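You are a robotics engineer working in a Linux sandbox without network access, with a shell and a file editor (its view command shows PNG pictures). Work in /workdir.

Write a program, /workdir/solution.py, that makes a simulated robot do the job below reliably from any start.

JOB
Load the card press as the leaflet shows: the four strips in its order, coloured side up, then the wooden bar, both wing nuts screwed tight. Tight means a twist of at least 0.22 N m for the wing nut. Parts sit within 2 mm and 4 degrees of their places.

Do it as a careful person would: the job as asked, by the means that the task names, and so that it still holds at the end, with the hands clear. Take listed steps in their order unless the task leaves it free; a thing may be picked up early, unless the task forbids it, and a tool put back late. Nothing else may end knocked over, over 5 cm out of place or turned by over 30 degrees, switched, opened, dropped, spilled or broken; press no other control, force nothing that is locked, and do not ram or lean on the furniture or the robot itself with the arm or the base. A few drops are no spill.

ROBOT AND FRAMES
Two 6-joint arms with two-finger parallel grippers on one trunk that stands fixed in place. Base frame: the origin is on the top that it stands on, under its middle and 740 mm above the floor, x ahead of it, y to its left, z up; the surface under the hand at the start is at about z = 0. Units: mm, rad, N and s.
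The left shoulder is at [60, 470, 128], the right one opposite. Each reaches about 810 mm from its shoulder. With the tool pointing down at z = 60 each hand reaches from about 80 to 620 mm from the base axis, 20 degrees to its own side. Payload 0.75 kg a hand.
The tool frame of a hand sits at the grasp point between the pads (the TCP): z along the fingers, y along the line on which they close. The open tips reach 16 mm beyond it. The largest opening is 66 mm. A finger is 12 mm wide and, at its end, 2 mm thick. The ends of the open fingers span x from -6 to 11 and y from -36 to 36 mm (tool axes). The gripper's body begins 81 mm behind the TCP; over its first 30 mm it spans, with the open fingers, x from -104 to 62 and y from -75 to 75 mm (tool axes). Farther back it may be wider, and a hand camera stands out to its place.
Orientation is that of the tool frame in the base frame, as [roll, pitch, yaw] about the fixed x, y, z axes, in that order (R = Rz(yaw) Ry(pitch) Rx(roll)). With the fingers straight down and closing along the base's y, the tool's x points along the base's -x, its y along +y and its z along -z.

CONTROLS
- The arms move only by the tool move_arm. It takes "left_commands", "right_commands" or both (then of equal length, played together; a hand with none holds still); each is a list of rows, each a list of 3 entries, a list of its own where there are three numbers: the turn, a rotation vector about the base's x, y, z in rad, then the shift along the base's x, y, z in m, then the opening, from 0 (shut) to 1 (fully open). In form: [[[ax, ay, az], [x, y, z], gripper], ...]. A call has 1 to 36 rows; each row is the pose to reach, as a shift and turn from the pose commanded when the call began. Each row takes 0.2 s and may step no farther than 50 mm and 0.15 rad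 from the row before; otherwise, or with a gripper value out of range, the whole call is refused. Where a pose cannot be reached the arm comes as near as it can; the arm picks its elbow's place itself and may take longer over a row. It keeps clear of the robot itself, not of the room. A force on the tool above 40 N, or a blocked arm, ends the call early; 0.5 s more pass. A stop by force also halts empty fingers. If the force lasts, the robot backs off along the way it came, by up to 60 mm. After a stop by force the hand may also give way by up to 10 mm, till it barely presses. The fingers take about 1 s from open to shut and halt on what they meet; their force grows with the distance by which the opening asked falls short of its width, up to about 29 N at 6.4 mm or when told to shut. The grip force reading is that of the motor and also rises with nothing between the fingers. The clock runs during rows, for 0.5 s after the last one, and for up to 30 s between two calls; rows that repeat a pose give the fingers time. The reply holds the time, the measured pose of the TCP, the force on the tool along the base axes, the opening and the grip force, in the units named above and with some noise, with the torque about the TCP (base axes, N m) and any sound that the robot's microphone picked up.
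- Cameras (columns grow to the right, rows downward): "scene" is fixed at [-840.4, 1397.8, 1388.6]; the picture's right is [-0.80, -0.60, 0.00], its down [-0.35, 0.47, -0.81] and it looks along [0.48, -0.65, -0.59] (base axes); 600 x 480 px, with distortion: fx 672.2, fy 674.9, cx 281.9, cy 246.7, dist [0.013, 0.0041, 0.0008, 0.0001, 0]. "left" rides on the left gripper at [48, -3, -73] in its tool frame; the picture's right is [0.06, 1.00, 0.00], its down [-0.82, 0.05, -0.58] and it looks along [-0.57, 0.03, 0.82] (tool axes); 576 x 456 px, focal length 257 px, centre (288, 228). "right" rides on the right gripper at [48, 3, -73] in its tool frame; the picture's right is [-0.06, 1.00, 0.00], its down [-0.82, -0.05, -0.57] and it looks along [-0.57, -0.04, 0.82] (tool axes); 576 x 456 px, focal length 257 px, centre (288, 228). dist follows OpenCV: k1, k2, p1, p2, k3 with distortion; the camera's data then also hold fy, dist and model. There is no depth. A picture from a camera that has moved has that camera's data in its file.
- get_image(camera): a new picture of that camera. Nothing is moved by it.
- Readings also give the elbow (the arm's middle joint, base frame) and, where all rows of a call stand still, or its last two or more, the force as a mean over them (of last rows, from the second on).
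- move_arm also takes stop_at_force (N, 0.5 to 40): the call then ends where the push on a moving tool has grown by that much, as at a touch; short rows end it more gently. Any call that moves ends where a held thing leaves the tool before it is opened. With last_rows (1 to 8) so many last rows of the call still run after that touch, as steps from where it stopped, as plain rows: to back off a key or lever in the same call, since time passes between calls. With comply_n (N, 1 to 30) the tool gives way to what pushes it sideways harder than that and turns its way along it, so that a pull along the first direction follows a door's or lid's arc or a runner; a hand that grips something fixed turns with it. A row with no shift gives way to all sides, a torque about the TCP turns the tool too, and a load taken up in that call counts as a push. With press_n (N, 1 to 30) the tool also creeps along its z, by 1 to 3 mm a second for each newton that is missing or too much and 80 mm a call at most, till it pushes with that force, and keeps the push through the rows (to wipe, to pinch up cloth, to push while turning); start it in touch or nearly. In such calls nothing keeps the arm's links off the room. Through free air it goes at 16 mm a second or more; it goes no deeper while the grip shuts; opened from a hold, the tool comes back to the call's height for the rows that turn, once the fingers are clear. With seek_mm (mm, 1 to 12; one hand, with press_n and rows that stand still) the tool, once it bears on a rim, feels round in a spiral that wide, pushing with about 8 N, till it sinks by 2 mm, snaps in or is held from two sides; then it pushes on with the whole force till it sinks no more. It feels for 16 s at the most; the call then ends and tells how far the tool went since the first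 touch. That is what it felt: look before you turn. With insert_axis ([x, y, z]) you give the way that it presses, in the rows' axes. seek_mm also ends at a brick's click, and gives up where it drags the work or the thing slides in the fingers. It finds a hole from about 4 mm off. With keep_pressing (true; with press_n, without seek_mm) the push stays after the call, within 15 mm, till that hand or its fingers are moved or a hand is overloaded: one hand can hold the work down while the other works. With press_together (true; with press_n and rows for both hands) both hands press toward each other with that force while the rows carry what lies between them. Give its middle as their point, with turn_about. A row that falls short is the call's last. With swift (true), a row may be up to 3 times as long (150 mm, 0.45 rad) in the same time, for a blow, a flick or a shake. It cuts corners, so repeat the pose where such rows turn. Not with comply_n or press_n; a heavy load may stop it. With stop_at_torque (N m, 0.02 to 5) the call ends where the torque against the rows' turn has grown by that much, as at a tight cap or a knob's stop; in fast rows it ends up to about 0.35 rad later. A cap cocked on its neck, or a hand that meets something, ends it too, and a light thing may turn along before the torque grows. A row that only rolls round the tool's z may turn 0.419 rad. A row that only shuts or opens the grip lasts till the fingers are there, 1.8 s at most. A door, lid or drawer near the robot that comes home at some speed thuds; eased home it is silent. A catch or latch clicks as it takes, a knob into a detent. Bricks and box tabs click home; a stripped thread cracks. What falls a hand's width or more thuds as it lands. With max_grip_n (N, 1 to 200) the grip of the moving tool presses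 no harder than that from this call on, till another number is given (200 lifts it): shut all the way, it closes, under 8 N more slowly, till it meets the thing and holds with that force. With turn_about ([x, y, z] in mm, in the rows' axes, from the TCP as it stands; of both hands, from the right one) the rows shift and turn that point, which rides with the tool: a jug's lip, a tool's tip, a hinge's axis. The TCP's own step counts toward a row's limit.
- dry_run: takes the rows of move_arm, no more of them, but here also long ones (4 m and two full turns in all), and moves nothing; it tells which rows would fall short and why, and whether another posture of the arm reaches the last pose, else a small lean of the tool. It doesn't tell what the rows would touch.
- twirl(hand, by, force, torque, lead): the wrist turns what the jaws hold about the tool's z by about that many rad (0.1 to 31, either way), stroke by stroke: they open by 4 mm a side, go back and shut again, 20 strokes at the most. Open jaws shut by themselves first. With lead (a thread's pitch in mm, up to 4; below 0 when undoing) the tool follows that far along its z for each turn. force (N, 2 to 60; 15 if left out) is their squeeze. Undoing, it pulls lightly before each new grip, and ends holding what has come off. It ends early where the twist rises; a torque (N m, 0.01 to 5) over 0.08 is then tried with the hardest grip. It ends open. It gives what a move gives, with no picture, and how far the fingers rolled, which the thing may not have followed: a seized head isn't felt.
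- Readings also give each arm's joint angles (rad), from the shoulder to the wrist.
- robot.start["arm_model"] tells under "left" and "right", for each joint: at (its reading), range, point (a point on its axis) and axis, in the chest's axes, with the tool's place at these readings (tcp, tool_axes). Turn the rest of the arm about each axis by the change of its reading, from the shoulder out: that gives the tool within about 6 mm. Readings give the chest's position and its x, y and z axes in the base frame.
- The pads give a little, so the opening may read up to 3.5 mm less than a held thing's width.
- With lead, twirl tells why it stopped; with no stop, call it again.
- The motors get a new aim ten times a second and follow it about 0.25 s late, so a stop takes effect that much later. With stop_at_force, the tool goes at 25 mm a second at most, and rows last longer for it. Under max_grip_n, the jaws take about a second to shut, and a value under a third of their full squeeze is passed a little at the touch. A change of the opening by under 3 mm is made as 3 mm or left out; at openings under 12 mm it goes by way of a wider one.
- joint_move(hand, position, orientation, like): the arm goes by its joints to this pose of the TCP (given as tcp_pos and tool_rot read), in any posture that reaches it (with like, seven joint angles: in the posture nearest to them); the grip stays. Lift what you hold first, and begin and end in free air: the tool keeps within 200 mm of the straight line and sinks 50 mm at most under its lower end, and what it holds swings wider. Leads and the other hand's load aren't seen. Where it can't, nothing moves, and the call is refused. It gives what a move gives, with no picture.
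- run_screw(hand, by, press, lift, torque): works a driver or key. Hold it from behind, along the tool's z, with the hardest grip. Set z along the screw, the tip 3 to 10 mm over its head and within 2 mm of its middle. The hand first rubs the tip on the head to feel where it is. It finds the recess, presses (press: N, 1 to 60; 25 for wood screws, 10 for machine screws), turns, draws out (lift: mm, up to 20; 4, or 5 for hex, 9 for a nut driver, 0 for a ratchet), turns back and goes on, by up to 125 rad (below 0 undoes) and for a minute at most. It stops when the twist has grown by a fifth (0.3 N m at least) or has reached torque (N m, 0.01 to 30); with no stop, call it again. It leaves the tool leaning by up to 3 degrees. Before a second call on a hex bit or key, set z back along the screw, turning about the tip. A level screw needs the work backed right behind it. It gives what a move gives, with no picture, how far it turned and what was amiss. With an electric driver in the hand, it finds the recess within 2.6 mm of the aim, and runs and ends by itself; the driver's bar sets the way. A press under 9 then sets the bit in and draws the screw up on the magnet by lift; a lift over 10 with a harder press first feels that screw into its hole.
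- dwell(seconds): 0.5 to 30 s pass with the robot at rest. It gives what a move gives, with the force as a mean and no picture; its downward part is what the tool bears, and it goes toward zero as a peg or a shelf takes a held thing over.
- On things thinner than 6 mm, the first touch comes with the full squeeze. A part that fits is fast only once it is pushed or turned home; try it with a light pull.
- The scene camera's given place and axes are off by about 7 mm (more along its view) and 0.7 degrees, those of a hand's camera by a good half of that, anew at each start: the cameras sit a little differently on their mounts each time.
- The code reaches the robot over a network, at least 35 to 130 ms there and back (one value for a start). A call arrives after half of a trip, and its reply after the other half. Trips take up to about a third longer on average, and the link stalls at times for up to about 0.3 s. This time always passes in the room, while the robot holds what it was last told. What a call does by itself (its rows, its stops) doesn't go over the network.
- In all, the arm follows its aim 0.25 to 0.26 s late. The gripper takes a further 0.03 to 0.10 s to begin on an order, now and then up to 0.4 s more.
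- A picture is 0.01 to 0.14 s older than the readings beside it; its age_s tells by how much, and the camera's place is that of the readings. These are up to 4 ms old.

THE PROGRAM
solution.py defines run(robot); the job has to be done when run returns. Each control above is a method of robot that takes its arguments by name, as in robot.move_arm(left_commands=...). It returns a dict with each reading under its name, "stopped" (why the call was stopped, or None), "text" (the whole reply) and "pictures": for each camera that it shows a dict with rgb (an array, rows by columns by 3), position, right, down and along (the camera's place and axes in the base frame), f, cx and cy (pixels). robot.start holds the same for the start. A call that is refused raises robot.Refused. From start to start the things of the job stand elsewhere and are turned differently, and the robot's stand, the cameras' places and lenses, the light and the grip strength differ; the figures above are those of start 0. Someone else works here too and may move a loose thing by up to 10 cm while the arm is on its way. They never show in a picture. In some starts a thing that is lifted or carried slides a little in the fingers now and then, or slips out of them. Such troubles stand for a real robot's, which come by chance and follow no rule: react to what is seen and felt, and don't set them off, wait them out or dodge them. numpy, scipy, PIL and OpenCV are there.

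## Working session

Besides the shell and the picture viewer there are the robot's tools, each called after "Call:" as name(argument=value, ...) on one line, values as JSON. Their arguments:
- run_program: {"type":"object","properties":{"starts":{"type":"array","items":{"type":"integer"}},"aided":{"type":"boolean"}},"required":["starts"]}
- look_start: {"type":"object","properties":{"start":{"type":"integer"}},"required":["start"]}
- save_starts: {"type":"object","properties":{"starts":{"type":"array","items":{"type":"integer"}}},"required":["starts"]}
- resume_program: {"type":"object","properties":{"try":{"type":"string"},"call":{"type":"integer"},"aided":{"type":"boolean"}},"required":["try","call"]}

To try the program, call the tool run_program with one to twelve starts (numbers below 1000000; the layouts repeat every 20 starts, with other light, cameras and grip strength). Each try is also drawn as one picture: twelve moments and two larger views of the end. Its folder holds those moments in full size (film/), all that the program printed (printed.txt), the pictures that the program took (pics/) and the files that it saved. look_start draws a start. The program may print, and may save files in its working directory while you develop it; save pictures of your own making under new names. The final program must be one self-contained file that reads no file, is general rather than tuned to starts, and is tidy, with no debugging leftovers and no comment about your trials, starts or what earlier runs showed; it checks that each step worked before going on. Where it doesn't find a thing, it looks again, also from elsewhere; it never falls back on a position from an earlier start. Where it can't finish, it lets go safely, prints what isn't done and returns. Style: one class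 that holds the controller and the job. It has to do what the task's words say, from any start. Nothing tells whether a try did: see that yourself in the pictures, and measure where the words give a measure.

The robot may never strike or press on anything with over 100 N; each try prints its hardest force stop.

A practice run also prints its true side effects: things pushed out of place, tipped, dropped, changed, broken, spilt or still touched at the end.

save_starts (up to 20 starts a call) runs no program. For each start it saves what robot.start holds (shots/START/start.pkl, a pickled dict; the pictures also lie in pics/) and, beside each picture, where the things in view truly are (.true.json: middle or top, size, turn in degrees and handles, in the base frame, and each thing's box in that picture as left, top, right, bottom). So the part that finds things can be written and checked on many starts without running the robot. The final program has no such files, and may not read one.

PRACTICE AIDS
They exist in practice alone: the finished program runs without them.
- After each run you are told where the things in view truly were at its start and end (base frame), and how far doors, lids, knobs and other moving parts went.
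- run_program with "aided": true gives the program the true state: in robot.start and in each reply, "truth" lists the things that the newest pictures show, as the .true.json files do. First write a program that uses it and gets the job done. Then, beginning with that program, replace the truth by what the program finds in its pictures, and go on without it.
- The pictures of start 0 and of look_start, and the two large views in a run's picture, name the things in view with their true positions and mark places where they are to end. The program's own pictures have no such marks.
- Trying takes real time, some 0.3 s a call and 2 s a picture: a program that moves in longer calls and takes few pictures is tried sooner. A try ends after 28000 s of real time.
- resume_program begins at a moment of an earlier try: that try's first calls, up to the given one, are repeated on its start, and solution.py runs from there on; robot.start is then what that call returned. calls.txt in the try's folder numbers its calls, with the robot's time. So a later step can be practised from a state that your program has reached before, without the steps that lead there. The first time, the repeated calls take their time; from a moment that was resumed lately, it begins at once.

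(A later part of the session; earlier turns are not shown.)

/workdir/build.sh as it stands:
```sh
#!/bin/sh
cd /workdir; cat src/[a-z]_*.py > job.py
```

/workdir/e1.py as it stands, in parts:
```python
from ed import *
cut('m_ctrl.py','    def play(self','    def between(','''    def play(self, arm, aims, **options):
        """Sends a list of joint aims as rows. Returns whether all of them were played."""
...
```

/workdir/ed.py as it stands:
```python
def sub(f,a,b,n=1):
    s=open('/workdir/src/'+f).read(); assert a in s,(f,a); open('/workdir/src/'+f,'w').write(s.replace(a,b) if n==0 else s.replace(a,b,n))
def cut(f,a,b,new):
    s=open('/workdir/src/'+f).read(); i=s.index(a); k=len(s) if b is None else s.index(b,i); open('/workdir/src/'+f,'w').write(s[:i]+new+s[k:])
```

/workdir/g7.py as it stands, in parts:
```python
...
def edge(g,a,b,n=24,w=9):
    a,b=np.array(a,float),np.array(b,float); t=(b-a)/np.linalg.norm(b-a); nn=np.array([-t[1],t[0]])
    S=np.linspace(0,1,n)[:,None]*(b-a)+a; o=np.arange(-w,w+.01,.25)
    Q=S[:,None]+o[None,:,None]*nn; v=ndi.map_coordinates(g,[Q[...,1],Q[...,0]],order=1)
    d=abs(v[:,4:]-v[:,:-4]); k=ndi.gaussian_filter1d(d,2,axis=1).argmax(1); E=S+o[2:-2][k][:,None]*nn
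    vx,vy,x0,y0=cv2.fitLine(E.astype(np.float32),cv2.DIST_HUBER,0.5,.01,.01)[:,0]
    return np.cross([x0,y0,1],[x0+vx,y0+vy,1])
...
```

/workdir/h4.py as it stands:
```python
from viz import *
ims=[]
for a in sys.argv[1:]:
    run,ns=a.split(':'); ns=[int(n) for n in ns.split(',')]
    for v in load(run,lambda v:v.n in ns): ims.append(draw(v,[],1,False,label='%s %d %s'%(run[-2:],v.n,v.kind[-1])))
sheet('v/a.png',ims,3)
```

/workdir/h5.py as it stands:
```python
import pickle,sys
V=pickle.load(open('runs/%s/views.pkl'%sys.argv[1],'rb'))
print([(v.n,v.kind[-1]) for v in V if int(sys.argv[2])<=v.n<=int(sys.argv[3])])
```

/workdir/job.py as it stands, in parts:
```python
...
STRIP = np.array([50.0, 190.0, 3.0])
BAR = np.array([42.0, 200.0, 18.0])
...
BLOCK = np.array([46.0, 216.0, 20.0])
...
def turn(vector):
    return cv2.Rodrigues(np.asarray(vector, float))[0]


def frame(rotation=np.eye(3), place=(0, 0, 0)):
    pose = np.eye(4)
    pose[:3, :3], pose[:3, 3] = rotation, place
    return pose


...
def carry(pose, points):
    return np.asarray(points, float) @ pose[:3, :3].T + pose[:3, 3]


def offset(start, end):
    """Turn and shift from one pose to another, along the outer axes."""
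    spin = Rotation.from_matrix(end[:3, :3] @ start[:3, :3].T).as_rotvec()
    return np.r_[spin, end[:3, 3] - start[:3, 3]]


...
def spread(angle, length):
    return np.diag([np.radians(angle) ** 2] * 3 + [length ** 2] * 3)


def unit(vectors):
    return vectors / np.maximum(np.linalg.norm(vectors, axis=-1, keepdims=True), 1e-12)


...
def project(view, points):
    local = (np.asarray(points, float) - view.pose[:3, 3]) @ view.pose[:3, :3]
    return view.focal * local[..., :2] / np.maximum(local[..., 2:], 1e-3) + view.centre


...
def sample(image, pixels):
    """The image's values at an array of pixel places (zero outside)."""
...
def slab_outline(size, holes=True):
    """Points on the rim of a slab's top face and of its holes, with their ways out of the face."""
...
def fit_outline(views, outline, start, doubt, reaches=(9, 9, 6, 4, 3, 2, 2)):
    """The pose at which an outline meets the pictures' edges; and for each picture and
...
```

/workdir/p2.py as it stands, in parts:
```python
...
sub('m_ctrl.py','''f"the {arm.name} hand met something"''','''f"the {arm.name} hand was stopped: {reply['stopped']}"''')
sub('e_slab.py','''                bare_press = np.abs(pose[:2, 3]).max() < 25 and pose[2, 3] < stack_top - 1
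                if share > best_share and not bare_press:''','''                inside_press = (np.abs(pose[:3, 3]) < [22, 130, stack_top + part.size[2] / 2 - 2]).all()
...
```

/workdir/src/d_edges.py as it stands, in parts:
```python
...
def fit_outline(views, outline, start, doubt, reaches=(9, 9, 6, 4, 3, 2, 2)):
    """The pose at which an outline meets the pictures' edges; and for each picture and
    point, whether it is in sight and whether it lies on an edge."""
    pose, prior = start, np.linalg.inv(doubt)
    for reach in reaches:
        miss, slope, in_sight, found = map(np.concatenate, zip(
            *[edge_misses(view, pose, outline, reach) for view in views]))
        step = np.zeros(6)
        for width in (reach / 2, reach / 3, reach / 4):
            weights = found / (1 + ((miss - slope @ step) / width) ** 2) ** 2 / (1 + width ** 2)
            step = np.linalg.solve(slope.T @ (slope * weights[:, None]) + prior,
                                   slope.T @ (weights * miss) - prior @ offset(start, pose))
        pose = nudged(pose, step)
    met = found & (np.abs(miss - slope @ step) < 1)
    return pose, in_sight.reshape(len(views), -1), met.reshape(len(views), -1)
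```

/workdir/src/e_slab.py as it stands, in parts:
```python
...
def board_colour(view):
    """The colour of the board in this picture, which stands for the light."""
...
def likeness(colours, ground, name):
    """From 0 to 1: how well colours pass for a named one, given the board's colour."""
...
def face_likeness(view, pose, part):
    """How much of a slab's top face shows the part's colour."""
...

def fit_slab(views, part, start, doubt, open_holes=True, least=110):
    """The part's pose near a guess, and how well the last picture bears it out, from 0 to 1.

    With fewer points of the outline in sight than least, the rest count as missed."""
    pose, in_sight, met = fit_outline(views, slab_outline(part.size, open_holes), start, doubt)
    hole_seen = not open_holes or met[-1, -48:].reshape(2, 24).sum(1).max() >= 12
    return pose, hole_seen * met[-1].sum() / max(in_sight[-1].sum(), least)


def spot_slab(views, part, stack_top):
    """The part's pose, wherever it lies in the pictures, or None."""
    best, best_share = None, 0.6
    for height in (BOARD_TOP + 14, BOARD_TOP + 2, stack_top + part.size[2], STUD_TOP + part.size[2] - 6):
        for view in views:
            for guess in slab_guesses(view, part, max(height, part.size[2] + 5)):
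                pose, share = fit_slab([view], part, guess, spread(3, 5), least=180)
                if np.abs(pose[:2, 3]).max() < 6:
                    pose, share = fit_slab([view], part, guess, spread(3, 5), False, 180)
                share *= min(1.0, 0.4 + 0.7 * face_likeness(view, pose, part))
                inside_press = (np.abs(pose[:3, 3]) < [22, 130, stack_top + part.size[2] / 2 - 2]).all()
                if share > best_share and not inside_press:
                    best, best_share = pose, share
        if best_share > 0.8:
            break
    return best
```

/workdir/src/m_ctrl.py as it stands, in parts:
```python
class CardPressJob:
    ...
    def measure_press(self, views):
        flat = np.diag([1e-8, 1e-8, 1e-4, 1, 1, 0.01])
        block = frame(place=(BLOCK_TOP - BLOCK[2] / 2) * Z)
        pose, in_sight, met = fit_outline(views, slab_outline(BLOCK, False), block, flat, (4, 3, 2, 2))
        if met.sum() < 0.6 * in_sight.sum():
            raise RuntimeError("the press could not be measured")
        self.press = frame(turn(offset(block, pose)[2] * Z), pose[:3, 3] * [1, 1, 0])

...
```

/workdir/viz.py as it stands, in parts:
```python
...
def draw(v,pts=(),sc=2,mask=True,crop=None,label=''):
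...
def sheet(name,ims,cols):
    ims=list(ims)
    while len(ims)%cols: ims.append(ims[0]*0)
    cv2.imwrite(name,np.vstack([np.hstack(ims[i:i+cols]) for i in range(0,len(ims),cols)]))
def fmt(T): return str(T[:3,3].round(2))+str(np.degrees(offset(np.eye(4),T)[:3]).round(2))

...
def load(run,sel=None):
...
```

```bash
cd /workdir; for s in 30 31 33 34; do python3 h5.py 029_start$s 60 150; done
```

```text
[(62, 'held_slab'), (67, '<genexpr>'), (69, '<genexpr>'), (71, '<genexpr>'), (73, '<genexpr>'), (76, 'pick_slab'), (79, 'pick_slab'), (83, 'held_slab'), (89, '<genexpr>'), (91, '<genexpr>'), (93, '<genexpr>'), (95, '<genexpr>'), (99, 'pick_slab'), (102, 'pick_slab'), (113, '<genexpr>'), (115, '<genexpr>'), (117, '<genexpr>'), (119, '<genexpr>'), (122, 'pick_slab'), (125, 'pick_slab'), (130, 'held_slab'), (134, '<genexpr>'), (136, '<genexpr>'), (138, '<genexpr>'), (140, '<genexpr>')]
[(61, '<genexpr>'), (63, '<genexpr>'), (65, '<genexpr>'), (69, 'pick_slab'), (72, 'pick_slab'), (76, 'held_slab'), (82, '<genexpr>'), (84, '<genexpr>'), (86, '<genexpr>'), (88, '<genexpr>'), (91, 'pick_slab'), (94, 'pick_slab'), (99, 'held_slab'), (105, '<genexpr>'), (107, '<genexpr>'), (109, '<genexpr>'), (111, '<genexpr>'), (115, 'pick_slab'), (118, 'pick_slab'), (124, 'held_slab'), (130, '<genexpr>'), (132, '<genexpr>'), (134, '<genexpr>'), (136, '<genexpr>'), (139, 'pick_slab'), (143, '<genexpr>'), (145, '<genexpr>'), (147, '<genexpr>'), (149, '<genexpr>')]
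[(63, 'held_slab'), (69, '<genexpr>'), (71, '<genexpr>'), (73, '<genexpr>'), (75, '<genexpr>'), (79, 'pick_slab'), (82, 'pick_slab'), (86, 'held_slab'), (92, '<genexpr>'), (94, '<genexpr>'), (96, '<genexpr>'), (98, '<genexpr>'), (101, 'pick_slab'), (104, 'pick_slab'), (108, 'held_slab'), (114, '<genexpr>'), (116, '<genexpr>'), (118, '<genexpr>'), (120, '<genexpr>'), (124, 'pick_slab'), (127, '<genexpr>'), (129, '<genexpr>'), (131, '<genexpr>'), (133, '<genexpr>')]
[(63, 'held_slab'), (68, '<genexpr>'), (70, '<genexpr>'), (72, '<genexpr>'), (74, '<genexpr>'), (77, 'pick_slab'), (80, 'pick_slab'), (84, 'held_slab'), (89, '<genexpr>'), (91, '<genexpr>'), (93, '<genexpr>'), (95, '<genexpr>'), (99, 'pick_slab'), (103, '<genexpr>'), (105, '<genexpr>'), (107, '<genexpr>'), (109, '<genexpr>'), (112, 'pick_slab'), (115, '<genexpr>'), (117, '<genexpr>'), (119, '<genexpr>'), (121, '<genexpr>')]
```

```bash
cd /workdir; python3 h4.py 029_start31:139,136,130 029_start33:124,98,92 029_start34:99,112,74; grep located runs/029_start3[134]/dev.txt
```

```text
runs/029_start31/dev.txt:[51] located red [ -15.9 -239.8   23.1][-0.4 -1.7 -0. ]
runs/029_start31/dev.txt:[51] located black [  75.3 -240.3   18.7][-0.1  1.  -0. ]
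runs/029_start31/dev.txt:[51] located blue [-14.7 239.9  21. ][ 0.3  1.8 -0.1]
runs/029_start31/dev.txt:[65] located wood [-153.4  264.6   17.9][-1.2  0.2 17. ]
runs/029_start33/dev.txt:[51] located blue [-14.7 239.8  20.1][ 0.3  0.6 -0.1]
runs/029_start33/dev.txt:[51] located red [ -14.4 -239.9   20.6][-0.4  2.1  0.1]
runs/029_start33/dev.txt:[51] located black [  75.2 -240.5   18.3][ 0.5 -0.1  0.3]
runs/029_start33/dev.txt:[51] located wood [ 1.4 20.1 45. ][0.  0.1 0. ]
runs/029_start34/dev.txt:[51] located red [ -14.6 -239.6   21. ][-0.7  1.   0. ]
runs/029_start34/dev.txt:[51] located black [  74.8 -239.6   19.2][-0.5 -0.4 -0.1]
runs/029_start34/dev.txt:[51] located blue [-15.5 239.7  22. ][ 0.1 -1.1 -0. ]
runs/029_start34/dev.txt:[51] located wood [ 2.  59.7 46.3][-1.6  0.1  0.1]
```

View /workdir/v/a.png

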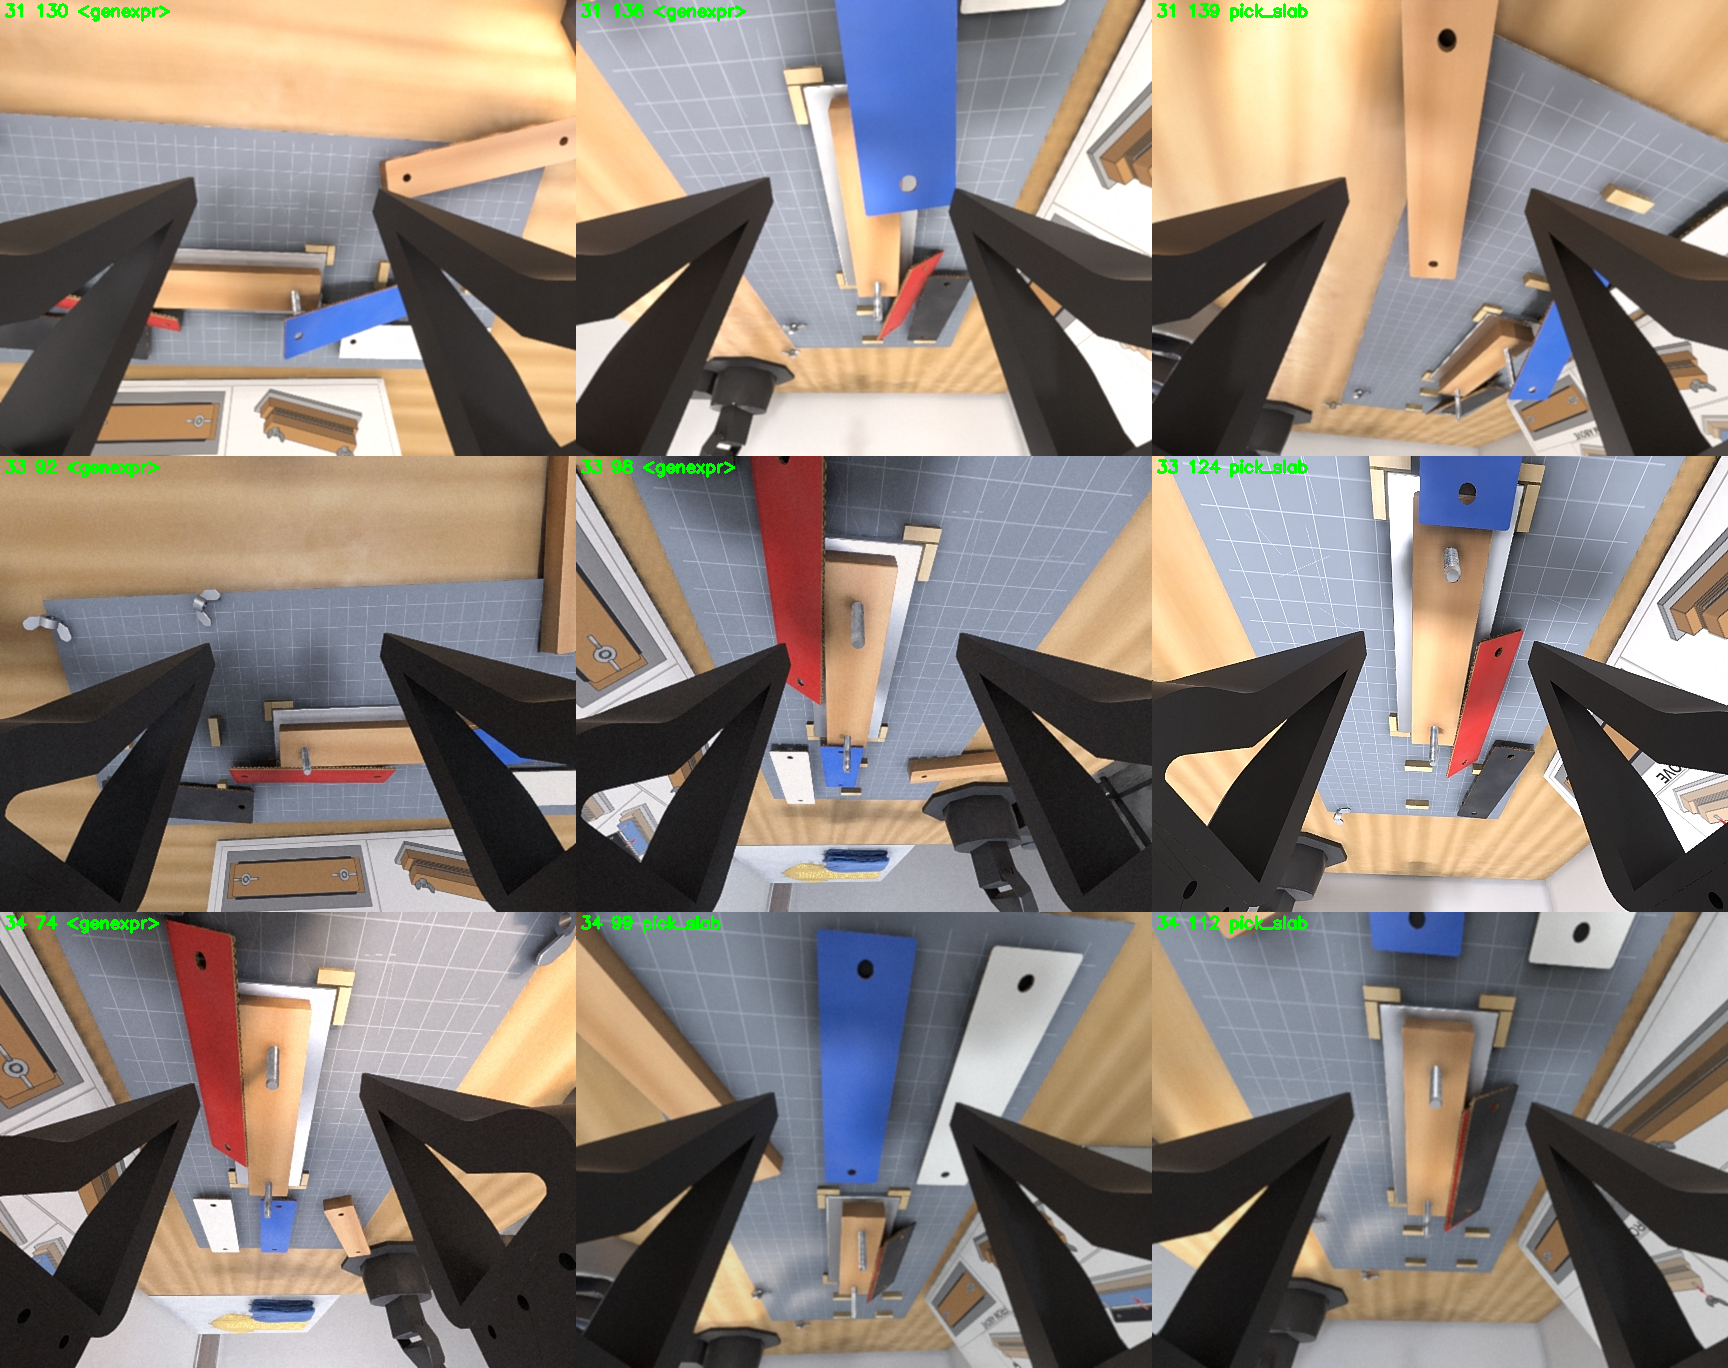

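```bash
cd /workdir; cat > h9.py <<'E'
from viz import *
def part(c): return SimpleNamespace(colour=c,size=BAR if c=='wood' else STRIP)
def G(p,r): return frame(turn(np.radians(r)),p)
ims=[]
for run,n,c,g in [('029_start34',99,'blue',G([-15.5,239.7,22.],[0.1,-1.1,0])),('029_start31',139,'wood',G([-153.4,264.6,17.9],[-1.2,.2,17]))]:
    v=load(run,lambda v:v.n==n)[0]; p=part(c)
    for gg in (g,g@frame(turn(np.pi*Z))):
        o=slab_outline(p.size)
        pose,ins,met=fit_outline([v],o,gg,spread(3,5)); print(fmt(pose),ins.sum(),met.sum(),met[-1,-48:].reshape(2,24).sum(1))
    ims.append(draw(v,[carry(gg,o[0]),carry(pose,o[0])[met[0]],carry(pose,o[0])[~met[0]]],2,False,(160,0,260,320)))
sheet('v/a.png',ims,2)
E
python3 h9.py
```

```text
[-14.96 240.18  21.08][ 0.41  1.06 -0.03] 208 177 [10 11]
[-14.96 240.18  21.08][  1.67  -0.64 179.96] 208 177 [11 10]
[-154.32  264.71   18.78][ 0.36 -0.18 16.31] 185 157 [10 10]
[-154.32  264.71   18.78][   0.25    0.52 -163.69] 185 157 [10 10]
```

View /workdir/v/a.png

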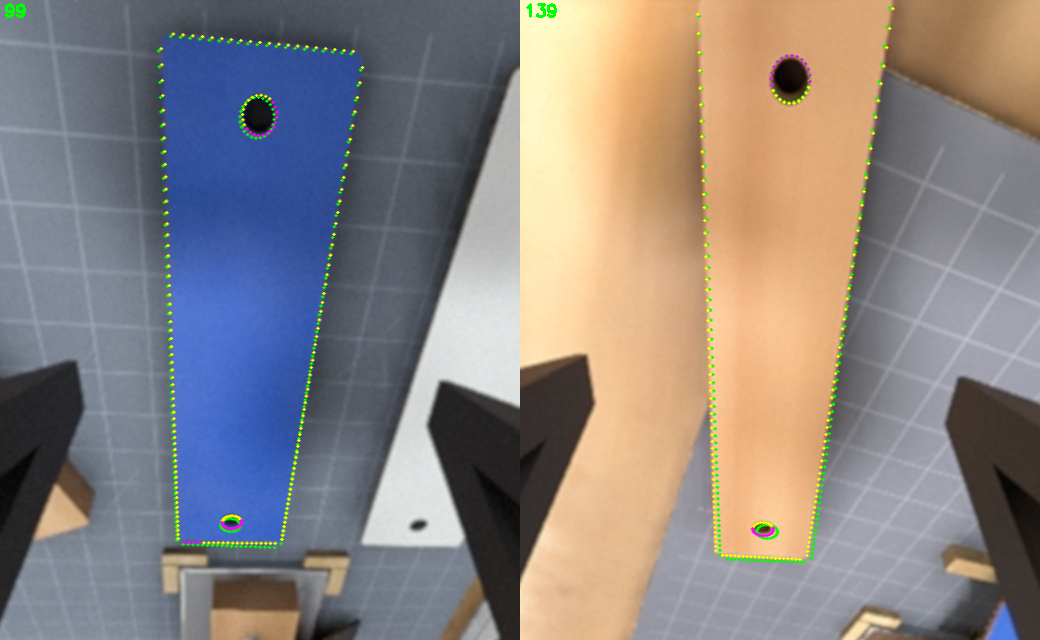

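```bash
cd /workdir; cat > e2.py <<'E'
from ed import *
cut('d_edges.py','    """The pose at which an outline meets','    pose, prior = start','''    """The pose at which an outline meets the pictures' edges; and for each picture and
    point, whether it is in sight and how many pixels it lies from an edge."""
''')
cut('d_edges.py','    met = found &',None,'''    gaps = np.where(found, np.abs(miss - slope @ step), np.inf)
    return pose, in_sight.reshape(len(views), -1), gaps.reshape(len(views), -1)
''')
sub('m_ctrl.py','''pose, in_sight, met = fit_outline(views, slab_outline(BLOCK, False), block, flat, (4, 3, 2, 2))
        if met.sum() <''','''pose, in_sight, gaps = fit_outline(views, slab_outline(BLOCK, False), block, flat, (4, 3, 2, 2))
        if (gaps < 1).sum() <''')
cut('e_slab.py','def fit_slab(','def spot_slab(','''def colour_fill(views, fills, part, rotations, places):
    """For many poses, how far the part's colour fills its silhouettes and ends at their rims."""
    length, lanes = part.size[1] / 2, (-0.7, 0, 0.7)
    along, share, margin, weights = np.array(
        [(y, lane, 0, 1 / 36) for y in np.linspace(6 - length, length - 6, 12) for lane in lanes]
        + [(y, side, 5 * side, -1 / 32) for y in np.linspace(6 - length, length - 6, 12) for side in (-1, 1)]
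        + [(side * (length + 8), lane, 0, -1 / 24) for side in (-1, 1) for lane in lanes]).T
    axes, total = rotations[:, :, 1], 0
    for view, fill in zip(views, fills):
        rays = places - view.pose[:3, 3]
        across = unit(np.cross(rays, axes))
        half = np.abs(np.einsum("nij,ni->nj", rotations, across)) @ part.size / 2
        points = (places[:, None] + along[:, None] * axes[:, None]
                  + (share * half[:, None] + margin)[..., None] * across[:, None])
        facing = ((rays * rotations[:, :, 2]).sum(1) < 0) | (part.colour == "wood")
        total = total + sample(fill, project(view, points)) @ weights * np.minimum(half / 12, 1) * facing
    return total / len(views)


def leaning_guesses(views, part):
    """Poses of any slant round the press that suit the part's colour, bred from random ones."""
    def rotations(states):
        return Rotation.from_euler("yxz", states[:, :3]).as_matrix()

    def scores(states):
        return colour_fill(views, fills, part, rotations(states), states[:, 3:])

    fills = [cv2.GaussianBlur((likeness(cv2.medianBlur(view.rgb, 5), board_colour(view), part.colour) - 0.5)
                              .astype(np.float32) * (view.fingers == 0), (0, 0), 2) for view in views]
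    dice = np.random.default_rng(len(views))
    low, high = np.array([(-1.6, -0.6, -1.7, -130, -260, 9), (1.6, 0.6, 1.7, 130, 260, 85)])
    states = dice.uniform(low, high, (15000, 6))
    states = states[np.argsort(-scores(states))[:96]]
    for stage, scale in enumerate(np.geomspace(1, 0.08, 30)):
        steps = dice.normal(size=(len(states), 24, 6)) * [0.4, 0.12, 0.12, 10, 10, 8] * scale
        brood = np.clip(states[:, None] + steps * (np.arange(24) > 0)[:, None], low, high)
        merits = scores(brood.reshape(-1, 6)).reshape(-1, 24)
        states = brood[np.arange(len(brood)), merits.argmax(1)][np.argsort(-merits.max(1))[:96 - 2 * stage]]
    kept = []
    for state in states:
        if all((np.abs(state - other) > [0.25, 0.1, 0.1, 8, 8, 8]).any() for other in kept):
            kept.append(state)
    return [frame(rotations(state[None])[0], state[3:]) for state in kept[:6]]


def fit_slab(views, part, start, doubt, open_holes=True, least=110):
    """The part's pose near a guess, and how well each picture bears it out, from 0 to 1.

    With fewer points of the outline in sight than least, the rest count as missed."""
    pose, in_sight, gaps = fit_outline(views, slab_outline(part.size, open_holes), start, doubt)
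    hole_seen = not open_holes or (gaps[:, -48:] < 2).reshape(-1, 2, 24).sum(2).max(1) >= 12
    return pose, hole_seen * (gaps < 1).sum(1) / np.maximum(in_sight.sum(1), least)


''')
E
python3 e2.py; ./build.sh; cat > h10.py <<'E'
from viz import *
import re,time
def part(c): return SimpleNamespace(colour=c,size=BAR if c=='wood' else STRIP)
ims=[]
for run in sys.argv[1:]:
    txt=open('runs/%s/dev.txt'%run).read()
    for m in re.finditer(r'\[(\d+)\] mark dropped (\w+)',txt):
        n,c=int(m[1]),m[2]; V=load(run,lambda v:n<v.n<=n+11 and v.kind[-1]=='<genexpr>')[:4]; p=part(c)
        t=time.time(); G=leaning_guesses(V,p); t=time.time()-t
        out=[]
        for g in G:
            pose,sh=fit_slab(V,p,g,spread(6,5),False,150); fl=np.array([face_likeness(v,pose,p) for v in V]); out.append((np.sort(sh*np.minimum(1,.4+.7*fl))[-2:].mean(),pose,sh,g))
        k=int(np.argmax([o[0] for o in out])); s,pose,sh,g=out[k]
        T=[x for v in V for x in v.truth if ('bar' if c=='wood' else 'strip') in x['name']]; tr=min(T,key=lambda x:np.linalg.norm(x['centre']-V[0].P-pose[:3,3]))
        print(run[-2:],n,c,'%.1fs'%t,k,'%.2f'%s,sh,pose[:3,3].round(),'tilt %.0f'%np.degrees(np.arccos(pose[2,2])),'| true',tr['centre']-V[0].P,tr['tilt'],'| guess off',offset(g,pose)[3:].round(),'%.0f'%np.degrees(np.linalg.norm(offset(g,pose)[:3])),'second %.2f'%max([0]+[o[0] for o in out if np.linalg.norm(o[1][:3,3]-pose[:3,3])>6]))
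E
python3 h10.py 029_start3{0,1,2,3,4,5}
```

```text
30 65 red 1.6s 0 0.98 [0.51 1.   0.97 0.43] [   2. -179.   25.] tilt 9 | true [   2. -179.   25.] 10 | guess off [ 0. -0.  0.] 1 second 0.00
30 86 black 1.4s 0 0.91 [0.84 0.89 0.79 0.93] [ 42. -45.  27.] tilt 48 | true [ 42. -44.  27.] 47 | guess off [-1. 10.  4.] 8 second 0.79
30 109 white 1.6s 0 0.52 [0.49 0.99 0.55 0.  ] [ 73. 243.  20.] tilt 2 | true [ 73. 243.  20.] 0 | guess off [ 1.  0. -1.] 4 second 0.39
30 132 wood 1.6s 2 0.65 [0.64 0.55 0.45 0.65] [-0. 10. 31.] tilt 14 | true [-133.  138.   20.] 9 | guess off [-2. -2. -3.] 18 second 0.00
31 79 red 1.6s 0 0.90 [0.59 0.96 0.85 0.53] [  31. -146.   27.] tilt 15 | true [  31. -145.   28.] 16 | guess off [-0. -1. -1.] 3 second 0.00
31 102 black 1.6s 1 0.76 [0.66 0.86 0.65 0.35] [  76. -189.   19.] tilt 2 | true [  76. -188.   20.] 0 | guess off [ 5. -5. -3.] 19 second 0.58
31 127 blue 1.5s 0 0.94 [0.66 0.99 0.89 0.44] [ 15. 156.  47.] tilt 22 | true [ 15. 156.  47.] 23 | guess off [ 1. -1. -2.] 8 second 0.00
31 141 wood 1.6s 2 0.48 [0.55 0.46 0.35 0.46] [-0.  9. 33.] tilt 20 | true [-154.  264.   17.] 0 | guess off [ 1.  4. -0.] 13 second 0.36
32 67 black 1.5s 0 0.91 [0.84 0.97 0.59 0.49] [  71. -154.   17.] tilt 3 | true [  71. -154.   18.] 3 | guess off [ 7. -6. -5.] 15 second 0.67
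32 89 red 1.6s 0 0.80 [0.58 0.96 0.65 0.4 ] [  31. -137.   27.] tilt 27 | true [  31. -137.   28.] 27 | guess off [-0. -3. -2.] 3 second 0.00
32 114 white 1.7s 4 0.91 [0.92 1.   0.69 0.54] [ 67. 143.  18.] tilt 3 | true [ 67. 143.  18.] 3 | guess off [  9.   6. -14.] 15 second 0.00
32 136 wood 1.6s 0 0.62 [0.4  0.62 0.29 0.63] [-1.  8. 31.] tilt 4 | true [-120.  129.   17.] 0 | guess off [ 0. -2. -2.] 9 second 0.00
33 66 blue 1.5s 0 0.94 [0.59 1.   1.   0.39] [  5. 188.  24.] tilt 9 | true [  5. 189.  25.] 9 | guess off [-1. -0.  2.] 1 second 0.00
33 89 red 1.6s 0 0.88 [0.86 0.91 0.73 0.62] [ 43. -74.  25.] tilt 37 | true [ 44. -73.  24.] 36 | guess off [ 1. -2. -1.] 3 second 0.00
33 111 black 1.5s 4 0.60 [0.57 0.45 0.63 0.08] [  84. -222.   21.] tilt 3 | true [  87. -222.   20.] 0 | guess off [ 8. -5. -2.] 26 second 0.36
33 125 wood 1.4s 2 0.62 [0.37 0.62 0.27 0.61] [-1. -5. 30.] tilt 1 | true [-198.  183.   15.] 4 | guess off [-1.  1. -4.] 12 second 0.51
34 66 red 1.5s 0 0.94 [0.93 0.84 0.83 0.96] [ 43. -47.  23.] tilt 37 | true [ 43. -46.  24.] 36 | guess off [-0. -3.  1.] 1 second 0.69
34 87 black 1.5s 0 0.92 [0.92 0.92 0.8  0.91] [ 50. -36.  23.] tilt 35 | true [ 49. -35.  23.] 34 | guess off [-1. -2. -0.] 2 second 0.75
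34 101 blue 1.5s 0 0.95 [0.32 1.   0.9  0.19] [-15. 240.  20.] tilt 1 | true [-15. 240.  20.] 0 | guess off [-0. -1.  3.] 2 second 0.00
34 113 wood 1.5s 0 0.63 [0.34 0.62 0.29 0.63] [-1.  7. 31.] tilt 4 | true [-139.  244.   17.] 0 | guess off [-3. -4. -3.] 8 second 0.00
35 66 blue 1.5s 0 0.97 [0.67 1.   0.95 0.47] [ 12. 155.  47.] tilt 23 | true [ 12. 155.  48.] 24 | guess off [-1. -1.  3.] 3 second 0.00
35 89 red 1.5s 0 0.97 [0.55 0.99 0.96 0.3 ] [   3. -185.   25.] tilt 9 | true [   4. -185.   25.] 9 | guess off [-0. -1.  0.] 1 second 0.00
35 112 white 1.5s 1 0.61 [0.39 1.   0.49 0.35] [ 77. 188.  20.] tilt 1 | true [ 77. 187.  20.] 0 | guess off [  7.  -2. -10.] 14 second 0.49
35 133 wood 1.5s 1 0.59 [0.76 0.48 0.22 0.49] [-1.  7. 29.] tilt 7 | true [-92. 221.  17.] 0 | guess off [ 1.  2. -5.] 21 second 0.43
```

```bash
cd /workdir; grep -n "ground_under\|BOXES\|HAND\b" job.py | cut -c1-140; cat src/g_page.py | head -20
```

```text
43:HAND = np.array([(x, side * y, z) for side in (-1, 1) for x, y, z in (
49:BOXES = np.array([[(0, 0, 0), (49, 124, 18)], [(0, 0, 0), (25, 108, 66)]]
606:def ground_under(points):
615:    return frame(rotation, place + (ground_under(corners) - corners[:, 2]).max() * Z)
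705:            gaps = corners[:, 2] - ground_under(corners)
1332:        from_boxes = np.abs(points[:, None] - BOXES[:, 0]) - BOXES[:, 1]
1341:        rooms = [self.headroom(carry(pose, HAND)) for pose in poses]
1431:                hand = carry(pose, np.r_[HAND[:2], [[0, 0, FINGER_TIP]]])
1489:        ground = ground_under(carry(nut, np.concatenate(nut_solids()))).max()

def page_frame(x, y, yaw):
    """A leaning page: origin in the middle of its foot, x to the reader's right, y up the page."""
    return frame(turn((yaw - np.pi / 2) * Z) @ turn(PAGE_SLOPE * X), [x, y, PAGE_FOOT])


def find_page(views):
    """The leaflet's pose behind the board, from the white of its foot on the wooden table, or None."""
    half = PAGE_WIDTH / 2
    pairs = [([x, -10, 0], [x, 4, 0]) for x in np.linspace(10 - half, half - 10, 8)]
    pairs += [([side * (half + 4), y, 0], [side * (half - 4), y, 0]) for side in (-1, 1) for y in (8, 20, 32, 44)]
    places = np.mgrid[BOARD_X[1]:BOARD_X[1] + 150:3, -260:260:3, 0:1].reshape(3, -1).T
    warm = [cv2.GaussianBlur(warmth(view.rgb), (0, 0), 1) for view in views]
    best, best_score = None, 0.55
    for yaw in np.radians(np.arange(-9, 9.1, 1.5)):
        points = places[:, None, None] + carry(page_frame(0, 0, yaw), pairs)
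        total, count = 0, 0.5
        for view, image in zip(views, warm):
            pixels = project(view, points)
            values, seen = sample(image, pixels), sample(1 - view.fingers, pixels).all(2)
```

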